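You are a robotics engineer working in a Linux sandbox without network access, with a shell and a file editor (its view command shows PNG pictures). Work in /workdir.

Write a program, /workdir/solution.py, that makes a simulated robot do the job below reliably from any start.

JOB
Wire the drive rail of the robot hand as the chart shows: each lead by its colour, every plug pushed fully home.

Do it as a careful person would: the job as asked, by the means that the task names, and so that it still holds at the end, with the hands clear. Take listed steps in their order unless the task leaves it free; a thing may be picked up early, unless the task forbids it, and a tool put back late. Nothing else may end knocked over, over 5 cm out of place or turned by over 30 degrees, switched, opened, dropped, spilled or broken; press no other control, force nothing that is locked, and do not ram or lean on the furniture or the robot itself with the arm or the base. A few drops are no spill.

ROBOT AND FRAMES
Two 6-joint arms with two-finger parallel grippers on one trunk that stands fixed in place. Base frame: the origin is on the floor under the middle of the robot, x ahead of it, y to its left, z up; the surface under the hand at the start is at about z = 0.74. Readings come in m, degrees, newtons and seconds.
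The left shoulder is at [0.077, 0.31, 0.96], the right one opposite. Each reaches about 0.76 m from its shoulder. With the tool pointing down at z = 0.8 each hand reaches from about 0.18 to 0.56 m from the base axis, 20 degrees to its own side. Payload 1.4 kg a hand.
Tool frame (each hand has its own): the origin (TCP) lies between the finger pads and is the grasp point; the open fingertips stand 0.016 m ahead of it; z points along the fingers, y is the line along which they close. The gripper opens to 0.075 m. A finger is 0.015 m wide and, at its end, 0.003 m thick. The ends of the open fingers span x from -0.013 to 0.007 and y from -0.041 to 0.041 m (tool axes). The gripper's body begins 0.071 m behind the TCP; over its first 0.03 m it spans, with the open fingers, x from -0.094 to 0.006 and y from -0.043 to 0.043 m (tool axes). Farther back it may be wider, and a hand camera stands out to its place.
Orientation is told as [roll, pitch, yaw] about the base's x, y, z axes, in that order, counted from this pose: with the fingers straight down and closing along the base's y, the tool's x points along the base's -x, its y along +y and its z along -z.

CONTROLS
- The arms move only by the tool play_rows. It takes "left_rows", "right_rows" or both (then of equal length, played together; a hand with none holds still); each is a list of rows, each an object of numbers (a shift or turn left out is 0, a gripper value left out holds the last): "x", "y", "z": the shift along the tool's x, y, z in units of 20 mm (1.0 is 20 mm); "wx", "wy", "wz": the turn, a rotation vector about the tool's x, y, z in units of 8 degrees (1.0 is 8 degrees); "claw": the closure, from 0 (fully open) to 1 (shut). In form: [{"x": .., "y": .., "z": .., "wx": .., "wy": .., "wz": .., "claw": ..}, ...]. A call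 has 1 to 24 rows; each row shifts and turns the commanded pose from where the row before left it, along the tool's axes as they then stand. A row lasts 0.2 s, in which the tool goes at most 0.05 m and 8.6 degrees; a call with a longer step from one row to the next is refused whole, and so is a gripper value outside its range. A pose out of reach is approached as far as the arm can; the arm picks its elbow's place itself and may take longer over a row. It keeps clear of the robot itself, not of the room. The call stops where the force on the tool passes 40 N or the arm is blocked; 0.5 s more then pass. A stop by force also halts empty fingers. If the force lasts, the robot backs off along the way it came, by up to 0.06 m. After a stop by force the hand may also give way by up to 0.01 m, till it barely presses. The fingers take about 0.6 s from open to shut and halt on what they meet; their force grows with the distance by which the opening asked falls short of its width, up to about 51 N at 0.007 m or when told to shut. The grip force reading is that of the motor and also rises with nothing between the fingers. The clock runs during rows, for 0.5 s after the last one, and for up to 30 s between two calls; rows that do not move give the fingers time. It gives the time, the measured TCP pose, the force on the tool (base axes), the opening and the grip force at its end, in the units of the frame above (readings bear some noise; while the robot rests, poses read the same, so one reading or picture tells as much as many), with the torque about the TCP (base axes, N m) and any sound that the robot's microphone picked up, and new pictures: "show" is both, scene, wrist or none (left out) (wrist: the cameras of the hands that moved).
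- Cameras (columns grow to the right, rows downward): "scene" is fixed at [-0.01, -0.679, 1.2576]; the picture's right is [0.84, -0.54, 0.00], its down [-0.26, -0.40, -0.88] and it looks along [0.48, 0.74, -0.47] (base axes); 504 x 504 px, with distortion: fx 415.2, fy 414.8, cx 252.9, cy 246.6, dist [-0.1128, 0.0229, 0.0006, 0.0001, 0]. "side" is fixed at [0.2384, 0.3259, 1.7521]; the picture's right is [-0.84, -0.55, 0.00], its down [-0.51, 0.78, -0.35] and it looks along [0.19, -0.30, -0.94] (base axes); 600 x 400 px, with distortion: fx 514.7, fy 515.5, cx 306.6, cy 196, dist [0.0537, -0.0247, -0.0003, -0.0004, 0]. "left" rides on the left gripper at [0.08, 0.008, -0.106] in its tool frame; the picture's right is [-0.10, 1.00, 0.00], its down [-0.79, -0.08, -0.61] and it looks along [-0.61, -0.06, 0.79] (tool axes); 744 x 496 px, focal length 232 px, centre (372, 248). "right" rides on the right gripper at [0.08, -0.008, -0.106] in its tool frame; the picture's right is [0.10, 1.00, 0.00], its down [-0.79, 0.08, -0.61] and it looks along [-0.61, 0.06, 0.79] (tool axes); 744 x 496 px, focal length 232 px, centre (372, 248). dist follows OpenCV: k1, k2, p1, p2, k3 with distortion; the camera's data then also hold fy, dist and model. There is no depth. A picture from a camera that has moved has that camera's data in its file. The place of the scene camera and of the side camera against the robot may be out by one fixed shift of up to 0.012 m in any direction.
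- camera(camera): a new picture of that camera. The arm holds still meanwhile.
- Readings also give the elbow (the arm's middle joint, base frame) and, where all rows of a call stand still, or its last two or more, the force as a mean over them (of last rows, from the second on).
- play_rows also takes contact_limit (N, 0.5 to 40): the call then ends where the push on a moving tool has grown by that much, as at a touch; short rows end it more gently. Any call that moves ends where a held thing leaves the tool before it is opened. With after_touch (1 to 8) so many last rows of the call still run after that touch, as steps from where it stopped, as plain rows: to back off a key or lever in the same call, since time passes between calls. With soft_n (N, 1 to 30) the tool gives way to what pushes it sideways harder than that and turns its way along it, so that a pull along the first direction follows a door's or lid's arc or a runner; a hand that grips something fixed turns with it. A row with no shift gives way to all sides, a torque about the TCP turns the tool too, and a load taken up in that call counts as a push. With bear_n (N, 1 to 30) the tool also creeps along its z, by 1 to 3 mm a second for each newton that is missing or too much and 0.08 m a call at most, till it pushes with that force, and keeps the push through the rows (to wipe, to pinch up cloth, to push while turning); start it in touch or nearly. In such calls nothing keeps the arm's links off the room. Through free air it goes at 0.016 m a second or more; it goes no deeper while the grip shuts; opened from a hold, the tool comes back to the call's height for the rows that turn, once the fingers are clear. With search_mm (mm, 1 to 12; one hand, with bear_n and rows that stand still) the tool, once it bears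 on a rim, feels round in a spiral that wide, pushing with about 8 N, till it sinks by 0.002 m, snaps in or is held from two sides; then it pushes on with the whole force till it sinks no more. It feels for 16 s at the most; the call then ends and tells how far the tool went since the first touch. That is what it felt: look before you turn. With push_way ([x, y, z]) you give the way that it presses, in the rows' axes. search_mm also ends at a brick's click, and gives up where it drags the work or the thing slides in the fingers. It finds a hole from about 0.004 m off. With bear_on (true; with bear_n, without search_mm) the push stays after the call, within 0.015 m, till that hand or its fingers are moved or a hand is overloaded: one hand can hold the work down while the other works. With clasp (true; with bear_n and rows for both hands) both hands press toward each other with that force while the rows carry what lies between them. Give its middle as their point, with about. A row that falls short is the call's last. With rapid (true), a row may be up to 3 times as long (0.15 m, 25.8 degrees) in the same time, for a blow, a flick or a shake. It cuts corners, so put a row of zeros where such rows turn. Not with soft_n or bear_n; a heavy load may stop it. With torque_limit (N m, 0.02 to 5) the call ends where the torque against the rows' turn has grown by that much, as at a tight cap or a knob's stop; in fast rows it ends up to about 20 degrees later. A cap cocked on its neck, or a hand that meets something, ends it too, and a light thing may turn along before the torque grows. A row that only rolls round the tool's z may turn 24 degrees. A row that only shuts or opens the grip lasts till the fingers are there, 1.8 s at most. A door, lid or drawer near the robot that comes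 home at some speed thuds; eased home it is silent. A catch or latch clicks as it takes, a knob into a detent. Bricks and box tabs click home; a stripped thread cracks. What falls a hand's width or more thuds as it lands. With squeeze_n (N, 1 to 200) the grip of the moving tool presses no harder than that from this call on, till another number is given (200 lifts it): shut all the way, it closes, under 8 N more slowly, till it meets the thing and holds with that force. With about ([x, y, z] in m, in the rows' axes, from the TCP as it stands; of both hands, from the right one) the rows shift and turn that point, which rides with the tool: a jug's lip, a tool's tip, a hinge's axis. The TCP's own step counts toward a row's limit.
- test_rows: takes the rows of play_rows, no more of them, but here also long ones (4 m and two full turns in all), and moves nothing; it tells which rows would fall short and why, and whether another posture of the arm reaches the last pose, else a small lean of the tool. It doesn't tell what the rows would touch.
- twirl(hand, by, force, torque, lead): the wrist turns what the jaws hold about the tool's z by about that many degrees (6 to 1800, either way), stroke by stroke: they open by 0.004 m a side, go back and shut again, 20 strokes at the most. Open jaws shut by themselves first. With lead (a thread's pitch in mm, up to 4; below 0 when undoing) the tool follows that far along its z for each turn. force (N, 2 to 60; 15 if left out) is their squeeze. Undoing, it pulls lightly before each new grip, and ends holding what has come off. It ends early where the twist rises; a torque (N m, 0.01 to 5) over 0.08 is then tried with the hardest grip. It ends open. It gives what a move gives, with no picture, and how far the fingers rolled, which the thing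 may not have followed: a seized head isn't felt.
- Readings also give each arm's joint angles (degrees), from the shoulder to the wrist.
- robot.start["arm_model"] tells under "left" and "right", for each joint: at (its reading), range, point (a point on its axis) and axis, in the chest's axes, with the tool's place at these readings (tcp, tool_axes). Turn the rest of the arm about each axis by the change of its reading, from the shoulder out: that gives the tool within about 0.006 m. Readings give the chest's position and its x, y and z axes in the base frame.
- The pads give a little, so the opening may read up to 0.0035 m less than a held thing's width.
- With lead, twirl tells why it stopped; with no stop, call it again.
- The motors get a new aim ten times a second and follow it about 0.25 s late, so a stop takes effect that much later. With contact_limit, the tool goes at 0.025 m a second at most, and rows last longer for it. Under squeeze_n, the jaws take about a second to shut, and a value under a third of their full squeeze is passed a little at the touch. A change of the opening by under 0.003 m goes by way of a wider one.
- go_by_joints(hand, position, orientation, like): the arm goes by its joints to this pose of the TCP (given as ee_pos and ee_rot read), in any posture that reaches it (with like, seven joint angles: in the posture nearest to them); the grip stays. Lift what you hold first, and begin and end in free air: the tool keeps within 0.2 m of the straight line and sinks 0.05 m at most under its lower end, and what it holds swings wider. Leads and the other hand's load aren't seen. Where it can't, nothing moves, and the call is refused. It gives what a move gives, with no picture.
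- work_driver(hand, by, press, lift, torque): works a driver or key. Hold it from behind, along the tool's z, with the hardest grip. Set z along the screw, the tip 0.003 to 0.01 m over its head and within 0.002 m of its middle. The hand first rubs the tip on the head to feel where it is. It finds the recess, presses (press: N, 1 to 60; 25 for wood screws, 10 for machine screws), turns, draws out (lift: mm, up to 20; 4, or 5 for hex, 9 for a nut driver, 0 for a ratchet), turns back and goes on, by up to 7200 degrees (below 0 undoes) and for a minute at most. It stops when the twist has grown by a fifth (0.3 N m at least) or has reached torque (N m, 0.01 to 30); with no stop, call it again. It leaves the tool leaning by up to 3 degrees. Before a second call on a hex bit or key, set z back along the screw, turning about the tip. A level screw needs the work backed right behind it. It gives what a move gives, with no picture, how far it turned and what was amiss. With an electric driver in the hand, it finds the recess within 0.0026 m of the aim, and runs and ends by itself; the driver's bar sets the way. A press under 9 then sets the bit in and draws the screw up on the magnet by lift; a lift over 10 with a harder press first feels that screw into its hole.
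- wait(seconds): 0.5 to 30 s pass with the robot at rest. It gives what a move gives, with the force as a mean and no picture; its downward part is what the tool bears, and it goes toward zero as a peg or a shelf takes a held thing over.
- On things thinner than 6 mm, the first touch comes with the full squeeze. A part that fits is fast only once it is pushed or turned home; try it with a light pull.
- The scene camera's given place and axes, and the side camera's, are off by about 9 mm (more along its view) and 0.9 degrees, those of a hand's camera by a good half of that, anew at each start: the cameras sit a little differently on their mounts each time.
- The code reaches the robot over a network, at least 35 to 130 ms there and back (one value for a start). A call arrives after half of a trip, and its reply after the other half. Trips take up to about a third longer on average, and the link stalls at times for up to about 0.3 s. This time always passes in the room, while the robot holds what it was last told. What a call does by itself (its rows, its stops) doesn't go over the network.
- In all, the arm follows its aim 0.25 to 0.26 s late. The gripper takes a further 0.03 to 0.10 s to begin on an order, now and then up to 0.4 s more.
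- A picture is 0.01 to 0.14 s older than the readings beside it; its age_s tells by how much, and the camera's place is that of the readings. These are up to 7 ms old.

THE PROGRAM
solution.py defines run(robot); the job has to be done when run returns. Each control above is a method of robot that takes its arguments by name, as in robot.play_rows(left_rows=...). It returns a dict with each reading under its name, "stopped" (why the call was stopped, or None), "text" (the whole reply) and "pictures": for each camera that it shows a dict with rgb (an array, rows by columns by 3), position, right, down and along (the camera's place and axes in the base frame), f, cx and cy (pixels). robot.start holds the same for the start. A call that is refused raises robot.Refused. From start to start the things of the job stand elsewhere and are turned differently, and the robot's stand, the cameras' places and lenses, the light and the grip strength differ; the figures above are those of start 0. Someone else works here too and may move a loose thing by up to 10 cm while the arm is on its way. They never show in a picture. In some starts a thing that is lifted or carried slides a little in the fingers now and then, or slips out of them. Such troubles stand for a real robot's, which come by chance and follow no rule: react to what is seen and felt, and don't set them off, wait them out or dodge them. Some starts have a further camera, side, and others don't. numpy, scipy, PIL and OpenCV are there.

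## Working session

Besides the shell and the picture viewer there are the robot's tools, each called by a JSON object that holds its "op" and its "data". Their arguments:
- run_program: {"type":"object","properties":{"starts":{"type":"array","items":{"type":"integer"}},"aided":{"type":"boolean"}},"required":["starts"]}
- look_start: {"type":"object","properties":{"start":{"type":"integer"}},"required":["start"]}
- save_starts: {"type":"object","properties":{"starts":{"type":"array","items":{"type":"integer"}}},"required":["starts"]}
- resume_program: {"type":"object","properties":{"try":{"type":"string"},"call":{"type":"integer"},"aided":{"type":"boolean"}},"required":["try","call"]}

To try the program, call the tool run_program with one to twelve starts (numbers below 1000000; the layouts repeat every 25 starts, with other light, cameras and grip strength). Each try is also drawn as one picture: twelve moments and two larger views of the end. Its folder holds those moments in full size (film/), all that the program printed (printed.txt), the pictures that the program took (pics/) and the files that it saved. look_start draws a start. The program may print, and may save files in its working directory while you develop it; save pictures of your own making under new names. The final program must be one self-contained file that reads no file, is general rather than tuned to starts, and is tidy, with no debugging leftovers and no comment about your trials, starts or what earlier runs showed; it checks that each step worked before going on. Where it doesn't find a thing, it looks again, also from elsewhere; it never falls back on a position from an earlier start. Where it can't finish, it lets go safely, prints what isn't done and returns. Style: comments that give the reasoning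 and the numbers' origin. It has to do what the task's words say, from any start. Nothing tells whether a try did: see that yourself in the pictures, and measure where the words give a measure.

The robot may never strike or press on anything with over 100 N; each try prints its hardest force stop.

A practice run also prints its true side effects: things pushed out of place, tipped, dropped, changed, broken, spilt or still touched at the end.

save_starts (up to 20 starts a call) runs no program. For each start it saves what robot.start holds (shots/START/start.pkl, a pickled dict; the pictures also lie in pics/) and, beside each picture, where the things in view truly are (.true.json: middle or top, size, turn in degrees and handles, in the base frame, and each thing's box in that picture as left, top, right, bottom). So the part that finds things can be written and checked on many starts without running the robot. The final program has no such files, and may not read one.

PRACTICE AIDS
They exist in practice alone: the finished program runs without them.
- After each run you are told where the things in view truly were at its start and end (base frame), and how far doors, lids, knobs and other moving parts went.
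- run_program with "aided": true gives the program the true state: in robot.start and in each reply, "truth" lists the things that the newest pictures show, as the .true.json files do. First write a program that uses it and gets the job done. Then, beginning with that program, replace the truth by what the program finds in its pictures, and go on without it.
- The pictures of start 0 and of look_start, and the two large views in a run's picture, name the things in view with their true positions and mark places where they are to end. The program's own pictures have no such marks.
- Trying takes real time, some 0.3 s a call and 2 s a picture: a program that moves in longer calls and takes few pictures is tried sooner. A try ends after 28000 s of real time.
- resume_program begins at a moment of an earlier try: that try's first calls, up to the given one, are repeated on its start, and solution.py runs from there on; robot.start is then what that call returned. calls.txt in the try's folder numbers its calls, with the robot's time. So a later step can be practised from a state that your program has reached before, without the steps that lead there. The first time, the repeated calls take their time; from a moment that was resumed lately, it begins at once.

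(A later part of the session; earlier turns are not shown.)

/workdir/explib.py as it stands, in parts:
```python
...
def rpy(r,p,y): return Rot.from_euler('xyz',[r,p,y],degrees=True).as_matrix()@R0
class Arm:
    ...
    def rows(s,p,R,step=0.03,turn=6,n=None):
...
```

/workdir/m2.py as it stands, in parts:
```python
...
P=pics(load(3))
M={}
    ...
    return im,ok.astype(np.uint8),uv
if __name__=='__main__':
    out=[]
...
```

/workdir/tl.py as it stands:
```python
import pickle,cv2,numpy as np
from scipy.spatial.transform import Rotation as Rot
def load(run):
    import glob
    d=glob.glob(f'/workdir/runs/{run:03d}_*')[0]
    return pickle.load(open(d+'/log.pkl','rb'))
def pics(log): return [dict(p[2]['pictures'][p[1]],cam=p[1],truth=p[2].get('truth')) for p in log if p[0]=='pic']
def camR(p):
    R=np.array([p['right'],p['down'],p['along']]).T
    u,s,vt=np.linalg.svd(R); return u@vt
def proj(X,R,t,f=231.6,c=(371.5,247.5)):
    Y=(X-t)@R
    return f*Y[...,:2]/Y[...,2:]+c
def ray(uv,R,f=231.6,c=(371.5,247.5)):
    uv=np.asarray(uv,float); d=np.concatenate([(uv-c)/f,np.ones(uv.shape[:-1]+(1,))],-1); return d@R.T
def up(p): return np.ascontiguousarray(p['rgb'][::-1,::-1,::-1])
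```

View /workdir/v/a.png

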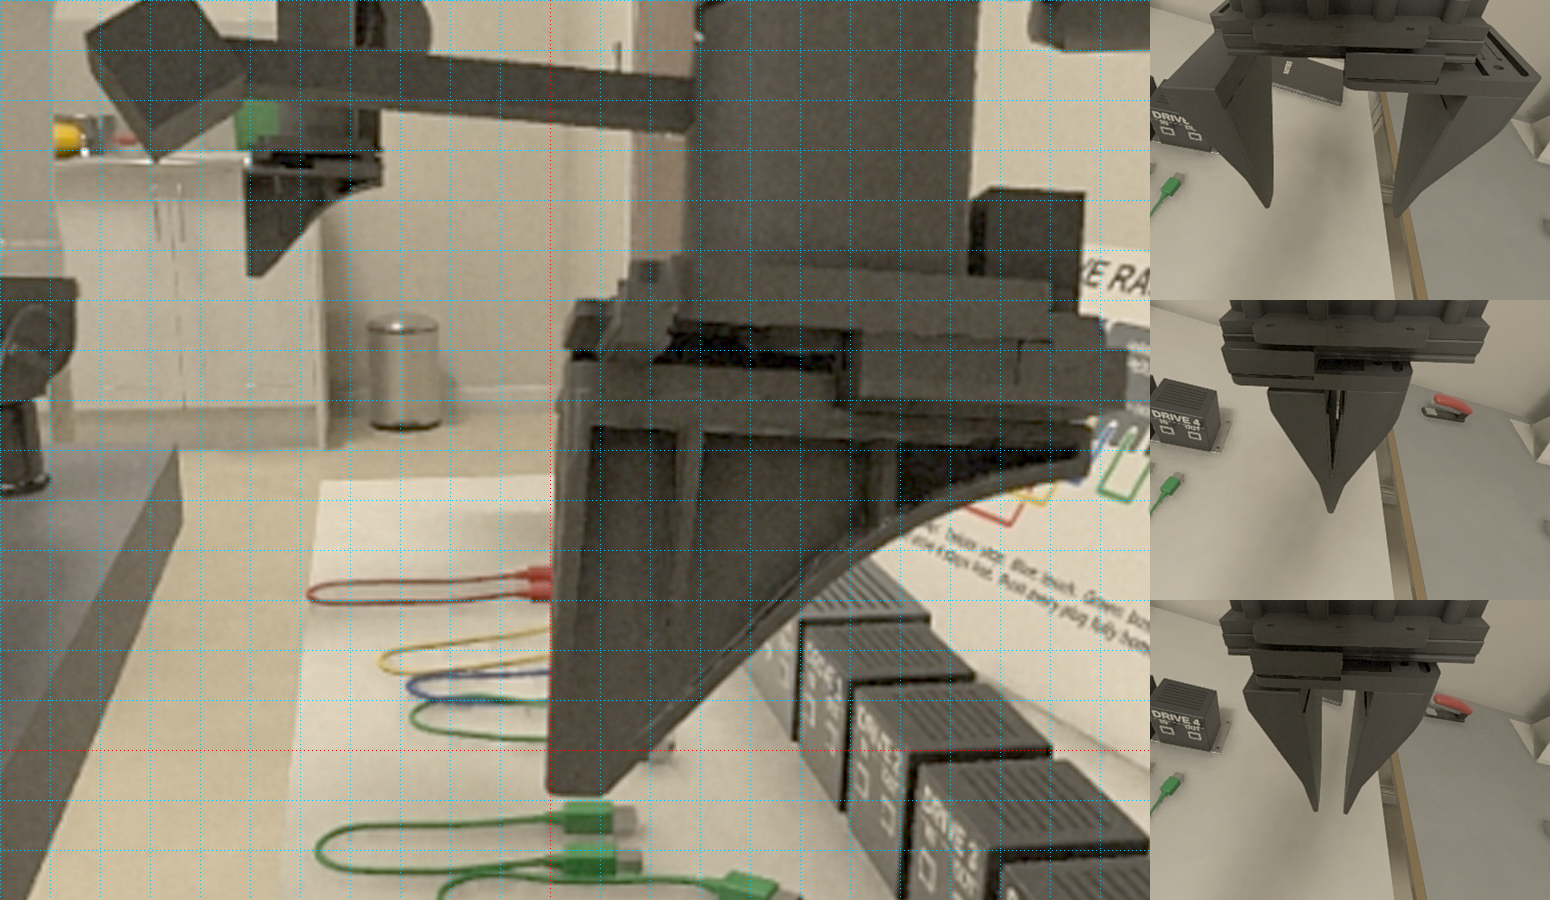

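```bash
cd /workdir && cat > m6.py <<'E'
from m2 import *
R,T,obs,cor=pickle.load(open('ba0.pkl','rb'))
tr=[t for t in P[0]['truth'] if 'plug' in t['name']]
HUE={'red':3,'yellow':42,'green':115,'blue':222}
def member(rgb,col):
    h=cv2.cvtColor(rgb.astype(np.float32)/255,cv2.COLOR_RGB2HSV)
    dh=np.abs((h[...,0]-HUE[col]+180)%360-180)
    s0={'red':.6,'yellow':.68,'green':.4,'blue':.3}[col]
    return np.clip((h[...,1]-s0)/.2+.5,0,1)*np.clip((({'red':15,'yellow':15,'green':45,'blue':40}[col])-dh)/8+.5,0,1)
def body(col,L,w,h,r):
    if col=='green':
        sp=np.array([(np.cos(a)*np.cos(b),np.sin(a)*np.cos(b),np.sin(b)) for a in np.radians([0,30,60,90]) for b in np.radians([0,30,60,90])])
        return np.array([np.array([-L/2,0,0])+s*(np.array([L/2-r,w/2-r,h/2-r])+r*q) for s in np.array(np.meshgrid([-1,1],[-1,1],[-1,1])).reshape(3,-1).T for q in sp])
    a=np.linspace(0,2*np.pi,32,endpoint=False)
    return np.array([(-L/2+s*(L/2-r+r*np.sin(b)),(w/2-r+r*np.cos(b))*np.cos(t),(w/2-r+r*np.cos(b))*np.sin(t)) for s in(-1,1) for b in np.radians([0,45,90]) for t in a])
def contour(X,Rc,tc):
    uv=proj(X,Rc,tc); k=cv2.convexHull(uv.astype(np.float32),returnPoints=False)[:,0]
    a,b=k,np.roll(k,-1); ln=np.linalg.norm(uv[b]-uv[a],axis=1); cs=np.r_[0,np.cumsum(ln)]
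    s=np.arange(0,cs[-1],1.5); j=np.searchsorted(cs,s,side='right')-1; f=(s-cs[j])/ln[j]
    d=(uv[b]-uv[a])[j]/ln[j][:,None]; n=np.c_[d[:,1],-d[:,0]]
    return a[j],b[j],f[:,None],n
def edges(p,mem,uv,n,rng):
    s=np.arange(-rng-3,rng+3.01,.5); q=(uv[:,None]+s[None,:,None]*n[:,None]).astype(np.float32)
    m=cv2.remap(mem,q[...,0],q[...,1],cv2.INTER_LINEAR); I=cv2.remap(p['rgb'].astype(np.float32),q[...,0],q[...,1],cv2.INTER_LINEAR)
    c=np.cumsum(m,1); k=np.arange(6,len(s)-6); resp=((c[:,k-1]-c[:,k-6])-(c[:,k+5]-c[:,k]))/5
    j=k[resp.argmax(1)]; ok=resp.max(1)>.5
    seg=I[np.arange(len(j))[:,None],j[:,None]+np.arange(-4,5)]
    a,b=seg[:,:1],seg[:,-1:]; fr=np.clip(((seg-b)*(a-b)).sum(2)/(((a-b)**2).sum(2)+1e-6),0,1)
    e=s[j]-2+.5*(fr.sum(1)-.5)
    ok&=(q[...,0].min(1)>0)&(q[...,0].max(1)<743)&(q[...,1].min(1)>0)&(q[...,1].max(1)<495)
    return uv+e[:,None]*n,ok
if __name__=='__main__':
  res=[]
  for t in tr:
    col=t['name'].split()[0]; yaw=np.radians(t['yaw']+90)
    c=np.array(t['centre'])
    # into the adjustment's frame, roughly
    c=c+[0.03*(c[1]-0.15)*1.0,0,0]
    x=np.r_[c+0.011*np.array([np.cos(yaw),np.sin(yaw),0]),0,yaw,.025,.016 if col=='green' else .014,.014,.0015]
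    def pts(x): return x[:3]+body(col,*x[5:])@Rot.from_euler('yz',x[3:5]).as_matrix().T
    mems=[member(p['rgb'],col) for p in P]
    views=[i for i in range(16) if np.linalg.norm(c-T[i])<.33 and ((c-T[i])@R[i])[2]>.04 and (np.abs(proj(c,R[i],T[i])-(372,248))<(330,220)).all() and not M[P[i]['cam']][tuple(proj(c,R[i],T[i]).astype(int)[::-1])]]
    for it,rng in enumerate((10,8,6,4,3,2,2,1.5)):
        X=pts(x); D=[]
        for i in views:
            a,b,f,n=contour(X,R[i],T[i]); e,ok=edges(P[i],mems[i],proj(X[a]*(1-f)+X[b]*f,R[i],T[i]),n,rng)
            D.append((i,a[ok],b[ok],f[ok],n[ok],e[ok]))
        x0=x.copy()
        def fn(x):
            X=pts(x); return np.r_[np.concatenate([((proj(X[a]*(1-f)+X[b]*f,R[i],T[i])-e)*n).sum(1) for i,a,b,f,n,e in D]),(x-x0)*np.r_[[1]*3,.1,.1,[3e4 if it<4 else 10]*4]]
        s=least_squares(fn,x,loss='cauchy' if it>3 else 'soft_l1',f_scale=.4,x_scale=[.001]*3+[.03]*2+[.001]*4,max_nfev=8); x=s.x
    print(col,len(views),np.round(x[:3]*1000,1),np.round(np.degrees(x[3:5]),1),t['yaw']+90,np.round(x[5:]*1000,2),'med',np.round(np.median(np.abs(s.fun)),2))
    res.append((t,x))
  pickle.dump(res,open('plugs0.pkl','wb'))
E
time python3 m6.py
```

```text
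red 3 [431.4 289.7 750.7] [ -0.4 -12.5] -10.0 [26.24 13.31 14.    1.14] med 0.09
red 4 [416.7 239.2 750.3] [  1.7 -13.2] -11.0 [26.06 13.31 14.    0.99] med 0.11
yellow 5 [515.9 230.4 750.6] [ -1.1 -12.9] -10.0 [27.06 13.28 14.    1.54] med 0.12
yellow 7 [505.2 184.  750. ] [ -0.6 -12.7] -10.0 [26.73 13.36 14.    1.5 ] med 0.16
blue 8 [497.7 148.5 749.7] [-1.2  7.9] 11.0 [26.19 13.26 14.    0.86] med 0.17
blue 8 [504.3 101.4 749.3] [-1.1  8.2] 11.0 [25.85 13.21 14.    0.6 ] med 0.13
green 8 [432.4 -58.  747.1] [-0.4  0.8] 3.0 [25.62 15.52 13.87  1.88] med 0.12
green 8 [ 433.1 -105.5  746.6] [-0.7  0.7] 3.0 [25.86 15.71 14.03  2.24] med 0.18
green 8 [501.4 -54.8 747.7] [-0.4  9.3] 12.0 [25.94 15.36 14.03  2.07] med 0.13
green 8 [ 509.1 -101.6  747.4] [-0.4  9.3] 12.0 [25.79 15.29 13.94  1.99] med 0.17
real	0m6.542s
user	0m6.628s
sys	0m0.189s
```

```bash
cd /workdir && cat > m7.py <<'E'
from m2 import *
R,T,obs,cor=pickle.load(open('ba0.pkl','rb')); res=pickle.load(open('plugs0.pkl','rb'))
def f(x):
    Q=Rot.from_rotvec(x[:3]).as_matrix(); r=[]
    for t,p in res:
        a=np.radians(t['yaw']+90); k={'r':7,'y':8,'b':8,'g':9}[t['name'][0]]
        r+=list((x[6]*Q@(p[:3]-O)+O+x[3:6]-np.array(t['centre'])-x[k]*np.array([np.cos(a),np.sin(a),0]))*1000)
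    r+=list((x[7:]-[.0135,.011,.0125])*300)
    r+=[(Q@V)[0]*300]
    return np.array(r)
s=least_squares(f,np.r_[np.zeros(6),1,.013,.011,.012]); x=s.x; print(np.round(s.fun,1)); print(np.degrees(x[:3]),x[3:])
Q=Rot.from_rotvec(x[:3]).as_matrix(); to=lambda X:x[6]*(X-O)@Q.T+O+x[3:6]
print('U',Q@U,'V',Q@V)
for i,p in enumerate(P): print(p['cam'],np.round(np.degrees(Rot.from_matrix(Q@R[i]@camR(p).T).as_rotvec()),2),np.round((to(T[i])-p['position'])*1000,1))
# fine ortho in the true frame
U2=Q@U; U2[2]=0; U2/=np.linalg.norm(U2); O2=to(O); O2[2]=0.74
S2=4000
u,v=np.meshgrid(np.arange(3200)/S2,(360-np.arange(360))/S2); G2=O2+u[...,None]*U2+v[...,None]*V
acc=0;ws=0
for i,p in enumerate(P):
    Ri=Q@R[i]; ti=to(T[i]); uv=proj(G2,Ri,ti).astype(np.float32)
    im=cv2.remap(p['rgb'].astype(np.float32),uv[...,0],uv[...,1],cv2.INTER_CUBIC)
    ok=cv2.remap(1-M[p['cam']],uv[...,0],uv[...,1],cv2.INTER_NEAREST)
    w=(1/np.linalg.norm(G2-ti,axis=2))**6*cv2.erode(ok,np.ones((15,15)))
    acc=acc+im*w[...,None]; ws=ws+w
o=(acc/(ws[...,None]+1e-9)).astype(np.float32); np.save('ortho.npy',o)
pickle.dump(([Q@r for r in R],[to(t) for t in T],O2,U2),open('ba1.pkl','wb'))
g=o.mean(2)
# socket centres by point symmetry
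for x0 in (243,553,843,1100,1251,1401,1553,1778,1937,2150,2309,2522,2681,2894,3053):
    x0=int(x0*x[6]); y0=190; best=None
    t=g[y0-50:y0+51,x0-55:x0+56]; 
    for it in range(2):
        t=g[y0-32:y0+33,x0-40:x0+41]; c=cv2.matchTemplate(g[y0-72:y0+73,x0-80:x0+81],t[::-1,::-1].copy(),cv2.TM_CCOEFF_NORMED)
        b,a=np.unravel_index(c.argmax(),c.shape); sp=lambda l,m,r:0.5*(l-r)/(l-2*m+r)
        xx=x0+(a-40+sp(*c[b,a-1:a+2]))/2; yy=y0+(b-40+sp(*c[b-1:b+2,a]))/2; x0,y0=int(round(xx)),int(round(yy))
    print(round(xx/4,2),round((360-yy)/4,2),round(c.max(),2))
E
python3 m7.py
```

```text
[-0.3 -0.1 -0.   0.2 -0.4 -0.8  0.3 -0.2  0.3  0.6  0.6  0.2 -0.3  0.1
  0.2 -0.5 -0.   0.3 -0.3 -0.4 -0.3 -0.4 -0.2 -0.3  0.4  0.2  0.1  0.2
  0.4  0.3  0.1  0.3  0.   0.4]
[-0.54270425  0.09028497  2.61257899] [-0.01358397  0.00595595 -0.00446193  1.00839864  0.01371475  0.01198183
  0.01250067]
U [ 0.00197168 -0.99995291  0.00950178] V [0.00135929 0.00950447 0.99995391]
left [-0.29 -1.42  2.92] [-7.8 -9.5  0.1]
left [-0.46 -1.56  2.9 ] [-6.8 -9.6 -0.9]
left [-0.42 -1.48  2.68] [-7.4 -9.4 -1.1]
left [-0.68 -1.58  2.68] [ -6.5 -11.   -0.9]
left [-0.64 -1.52  2.71] [ -7.4 -11.3  -1.8]
left [-0.78 -1.56  2.69] [ -7.2 -11.3  -1.4]
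left [-0.73 -1.53  2.71] [ -7.5 -11.3  -1.9]
left [-0.87 -1.47  2.61] [ -7.6 -11.2  -0.9]
right [-0.68 -0.69  2.29] [-1.3 -2.   2. ]
right [-0.85 -0.82  2.35] [-1.9 -1.6  1.8]
right [-0.58 -0.73  2.44] [-1.7 -0.6  2.7]
right [-0.7  -0.77  2.42] [-1.4 -0.6  2.8]
right [-0.44 -0.64  2.22] [-0.7 -0.5  2.9]
right [-0.56 -0.77  2.37] [-1.   0.   3.3]
right [-0.21 -0.64  2.17] [-0.  -1.3  2.8]
right [-0.44 -0.68  2.08] [-0.8 -1.1  3.1]
60.69 40.5 0.95
138.79 40.5 0.96
211.85 40.54 0.94
276.81 40.5 0.98
314.82 40.49 0.99
352.73 40.51 0.98
390.74 40.43 0.96
447.68 40.45 0.91
487.56 40.42 0.98
541.45 40.41 0.9
581.33 40.44 0.97
635.17 40.42 0.83
675.02 40.4 0.96
728.88 40.41 0.96
768.61 40.38 0.94
```

```bash
cd /workdir && cat > m8.py <<'E'
import numpy as np,cv2
o=np.load('ortho.npy'); g=o.mean(2)
u0=60.69
# titles and labels: ink boxes
def box(ua,ub,va,vb,dark):
    a,b=int((ua+u0)*4),int((ub+u0)*4); c,d=360-int(vb*4),360-int(va*4)
    t=g[c:d,a:b]*(-1 if dark else 1); lo,hi=np.percentile(t,20),np.percentile(t,97); m=t>(lo+hi)/2
    cols=np.where(m.sum(0)>1)[0]; rows=np.where(m.sum(1)>0.25*m.sum(1).max())[0]
    runs=np.split(cols,np.where(np.diff(cols)>1)[0]+1)
    print(np.round([(a+cols[0]-.5)/4-u0,(a+cols[-1]+.5)/4-u0,(360-c-rows[-1]-.5)/4,(360-c-rows[0]+.5)/4],1),[(round((a+r[0]-.5)/4-u0,1),round((a+r[-1]+.5)/4-u0,1)) for r in runs] if va>60 else '')
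for a,b,dk in((-32,32,1),(51,105,1),(124,178,0),(197,348,0),(370,444,0),(464,538,0),(558,632,0),(651,724,0)): box(a,b,63.5,79,dk)
for k,u in enumerate((0,78,151,216,254,292,330,387,427,481,521,574.5,614.5,668,708)): box(u-17.5,u+17.5,51,60.2,k<2)
for u in (0,78,151,273,407,688): 
    a=int((u+u0)*4); pr=g[:,a-90:a+90].mean(1); print(u,' '.join(f'{pr[360-int(v*4)]:.0f}' for v in np.r_[0.5:6:.5,58:64:.5,78:85:.5]))
im=np.clip(o[...,::-1]*1.6,0,255).astype(np.uint8)
for u in range(-60,740,10):
    x=int(round((u+u0)*4)); im[255:275 if u%50 else 295,x]=(0,0,255)
    if u%50==0: cv2.putText(im,str(u),(x-15,315),0,.5,(0,255,255),1)
cv2.imwrite('v/a.png',np.vstack([im[:,:1600],im[:,1600:]]))
for u in(0,78,216,254,387):
    a=int(round((u+u0)*4)); print(u,np.round(g[198,a:a+44:2]),np.round(g[198:162:-2,a]))
E
python3 m8.py | sed 's/np.float64//g'
```

```text
[-29.8  29.2  67.9  74.9] [((-29.8), (-25.3)), ((-24.8), (-19.8)), ((-16.6), (-10.6)), ((-7.3), (-1.8)), ((-0.8), (5.2)), ((6.2), (11.9)), ((12.7), (18.4)), ((18.9), (29.2))]
[ 52.7 103.2  68.1  75.1] [((52.7), (58.7)), ((58.9), (64.9)), ((65.4), (72.4)), ((73.2), (79.2)), ((82.4), (88.7)), ((89.7), (96.4)), ((97.7), (103.2))]
[125.9 176.2  68.4  74.6] [((125.9), (148.9)), ((149.9), (155.2)), ((158.2), (163.4)), ((164.4), (170.4)), ((171.4), (176.2))]
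[206.2 339.4  66.6  75.9] [((206.2), (214.4)), ((215.9), (224.4)), ((225.9), (233.9)), ((235.2), (243.7)), ((248.2), (256.9)), ((257.9), (267.2)), ((268.4), (276.7)), ((277.7), (285.4)), ((286.2), (294.7)), ((295.9), (304.9)), ((306.4), (313.2)), ((314.4), (321.4)), ((322.7), (330.2)), ((331.4), (339.4))]
[375.7 438.2  65.6  76.9] [((375.7), (386.2)), ((387.9), (397.7)), ((399.7), (402.2)), ((403.7), (413.7)), ((415.4), (424.4)), ((430.7), (438.2))]
[470.2 531.7  65.4  76.6] [((470.2), (480.2)), ((481.7), (491.9)), ((493.7), (496.2)), ((497.4), (507.4)), ((508.9), (517.9)), ((523.9), (531.7))]
[564.7 624.7  65.6  76.6] [((564.7), (574.2)), ((575.7), (585.7)), ((587.4), (589.7)), ((591.2), (600.9)), ((602.4), (611.7)), ((617.2), (624.7))]
[657.2 719.9  65.4  76.9] [((657.2), (666.9)), ((669.2), (678.9)), ((680.7), (683.4)), ((684.9), (694.9)), ((696.4), (705.9)), ((710.9), (719.9))]
[-10.8   8.4  54.1  60.1] 
[67.4 86.4 54.1 60.1] 
[140.2 159.4  54.1  60.1] 
[200.9 231.2  54.9  60.1] 
[240.4 267.4  53.9  60.1] 
[277.4 307.2  54.6  60.1] 
[319.4 340.4  53.9  60.1] 
[381.7 391.4  54.1  60.1] 
[416.2 435.4  53.9  60.1] 
[475.7 485.4  54.1  60.1] 
[509.9 529.2  53.9  60.1] 
[569.4 579.2  54.1  60.1] 
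[603.7 623.2  53.9  60.1] 
[663.2 672.7  53.9  60.1] 
[697.2 718.2  53.9  60.1] 
0 56 56 55 54 53 54 56 57 61 67 68 80 80 81 80 78 74 61 56 73 90 91 88 79 78 78 77 76 75 80 93 96 94 101 104 103 105
78 67 67 66 64 61 59 60 63 67 72 73 77 77 78 78 76 70 57 54 72 87 86 84 74 73 73 72 71 71 76 81 76 70 73 77 77 77
151 64 63 63 61 58 57 59 61 66 71 67 67 66 66 67 71 79 91 93 75 56 51 51 47 46 46 45 45 45 49 52 51 58 71 75 74 72
273 67 68 68 66 63 61 62 66 72 78 74 77 75 75 78 86 93 99 93 71 55 53 53 40 40 39 39 39 42 52 59 53 55 68 73 72 73
407 55 55 54 53 53 54 56 59 62 65 61 53 53 53 53 56 65 78 77 57 39 33 33 20 19 20 21 21 22 26 30 32 41 53 57 56 55
688 56 55 55 54 54 54 56 58 62 64 60 61 61 62 62 66 78 95 91 63 43 38 39 32 32 32 33 32 32 33 39 44 51 57 58 57 57
0 [ 32.  32.  32.  30.  26.  29.  46.  74.  98. 112. 109.  90.  76.  83.
  91.  98.  97.  95.  94.  94.  92.  92.] [ 32.  32.  30.  27.  25.  31.  49.  78. 102. 117. 113.  92.  72.  79.
  93.  95.  99.  98.]
78 [ 25.  24.  22.  25.  41.  69.  97. 112. 118. 116. 100.  83.  81.  83.
  84.  83.  82.  82.  82.  82.  81.  79.] [ 25.  25.  25.  34.  58.  88. 107. 117. 118. 118. 114.  91.  71.  77.
  88.  88.  86.  85.]
216 [ 28.  28.  26.  24.  24.  28.  43.  69.  97. 113. 106.  83.  60.  49.
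  47.  47.  48.  48.  48.  48.  48.  48.] [ 28.  29.  29.  26.  27.  33.  57.  86. 112. 122. 112.  85.  61.  47.
  47.  49.  51.  52.]
254 [ 23.  21.  22.  27.  44.  70.  97. 115. 119. 119. 117.  89.  57.  48.
  47.  48.  48.  47.  47.  48.  49.  50.] [ 23.  23.  25.  34.  57.  86. 107. 117. 119. 120. 117.  91.  59.  45.
  47.  50.  52.  52.]
387 [ 32.  32.  31.  28.  27.  25.  24.  23.  22.  21.  22.  27.  41.  62.
  86. 100. 101.  87.  63.  42.  29.  25.] [ 32.  31.  31.  31.  31.  30.  30.  36.  52.  75.  96. 112. 119. 113.
  93.  66.  47.  38.]
```

View /workdir/v/a.png

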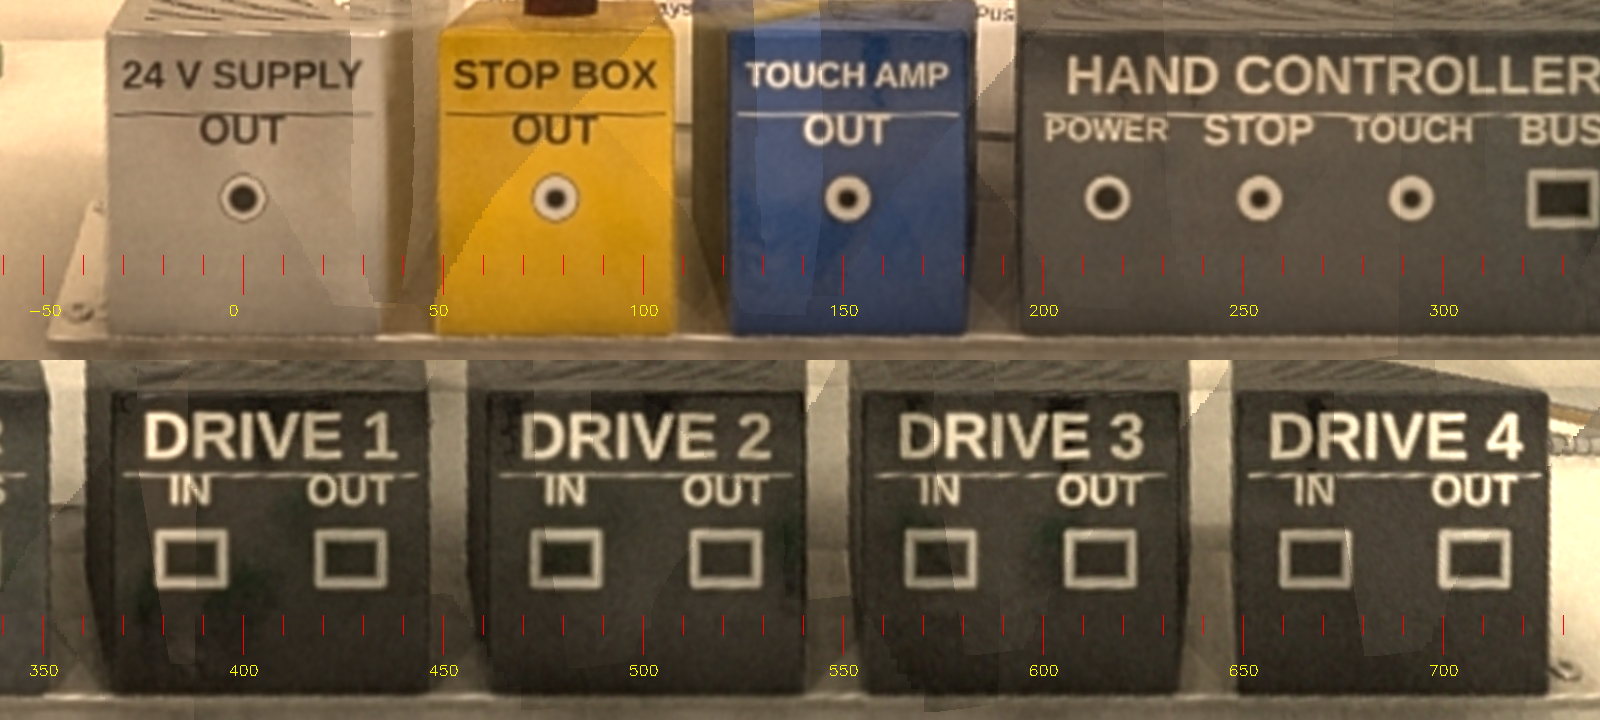

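```bash
cd /workdir && cat > exp3.py <<'E'
def run(robot):
    log=[('start',robot.start)]
    L=Arm(robot,'left',log); Rr=Arm(robot,'right',log)
    def both(pl,pr,R,claw):
        n=max(len(L.rows(np.array(pl),R)),len(Rr.rows(np.array(pr),R)),4)
        a,b=L.rows(np.array(pl),R,n=n),Rr.rows(np.array(pr),R,n=n)
        a[0]['claw']=b[0]['claw']=claw
        r=robot.play_rows(left_rows=a+[{}],right_rows=b+[{}],show='wrist')
        L.cp,Rr.cp,L.cR,Rr.cR=np.array(pl),np.array(pr),R,R
        if r['stopped']: print(r['stopped'])
        for s in('left','right'): log.append(('pic',s,dict(r,pictures={s:r['pictures'][s]})))
    both((.31,.22,.93),(.31,-.18,.93),rpy(0,-15,0),0.)
    both((.31,.38,.91),(.31,-.02,.91),rpy(0,-15,0),0.)
    both((.31,.06,.91),(.31,-.34,.91),rpy(0,-15,0),0.)
    both((.42,.22,.86),(.42,-.18,.86),rpy(0,-35,0),0.6)
    pickle.dump(log,open('log.pkl','wb'))
E
cat explib.py exp3.py > solution.py
```

```text
(no output)
```

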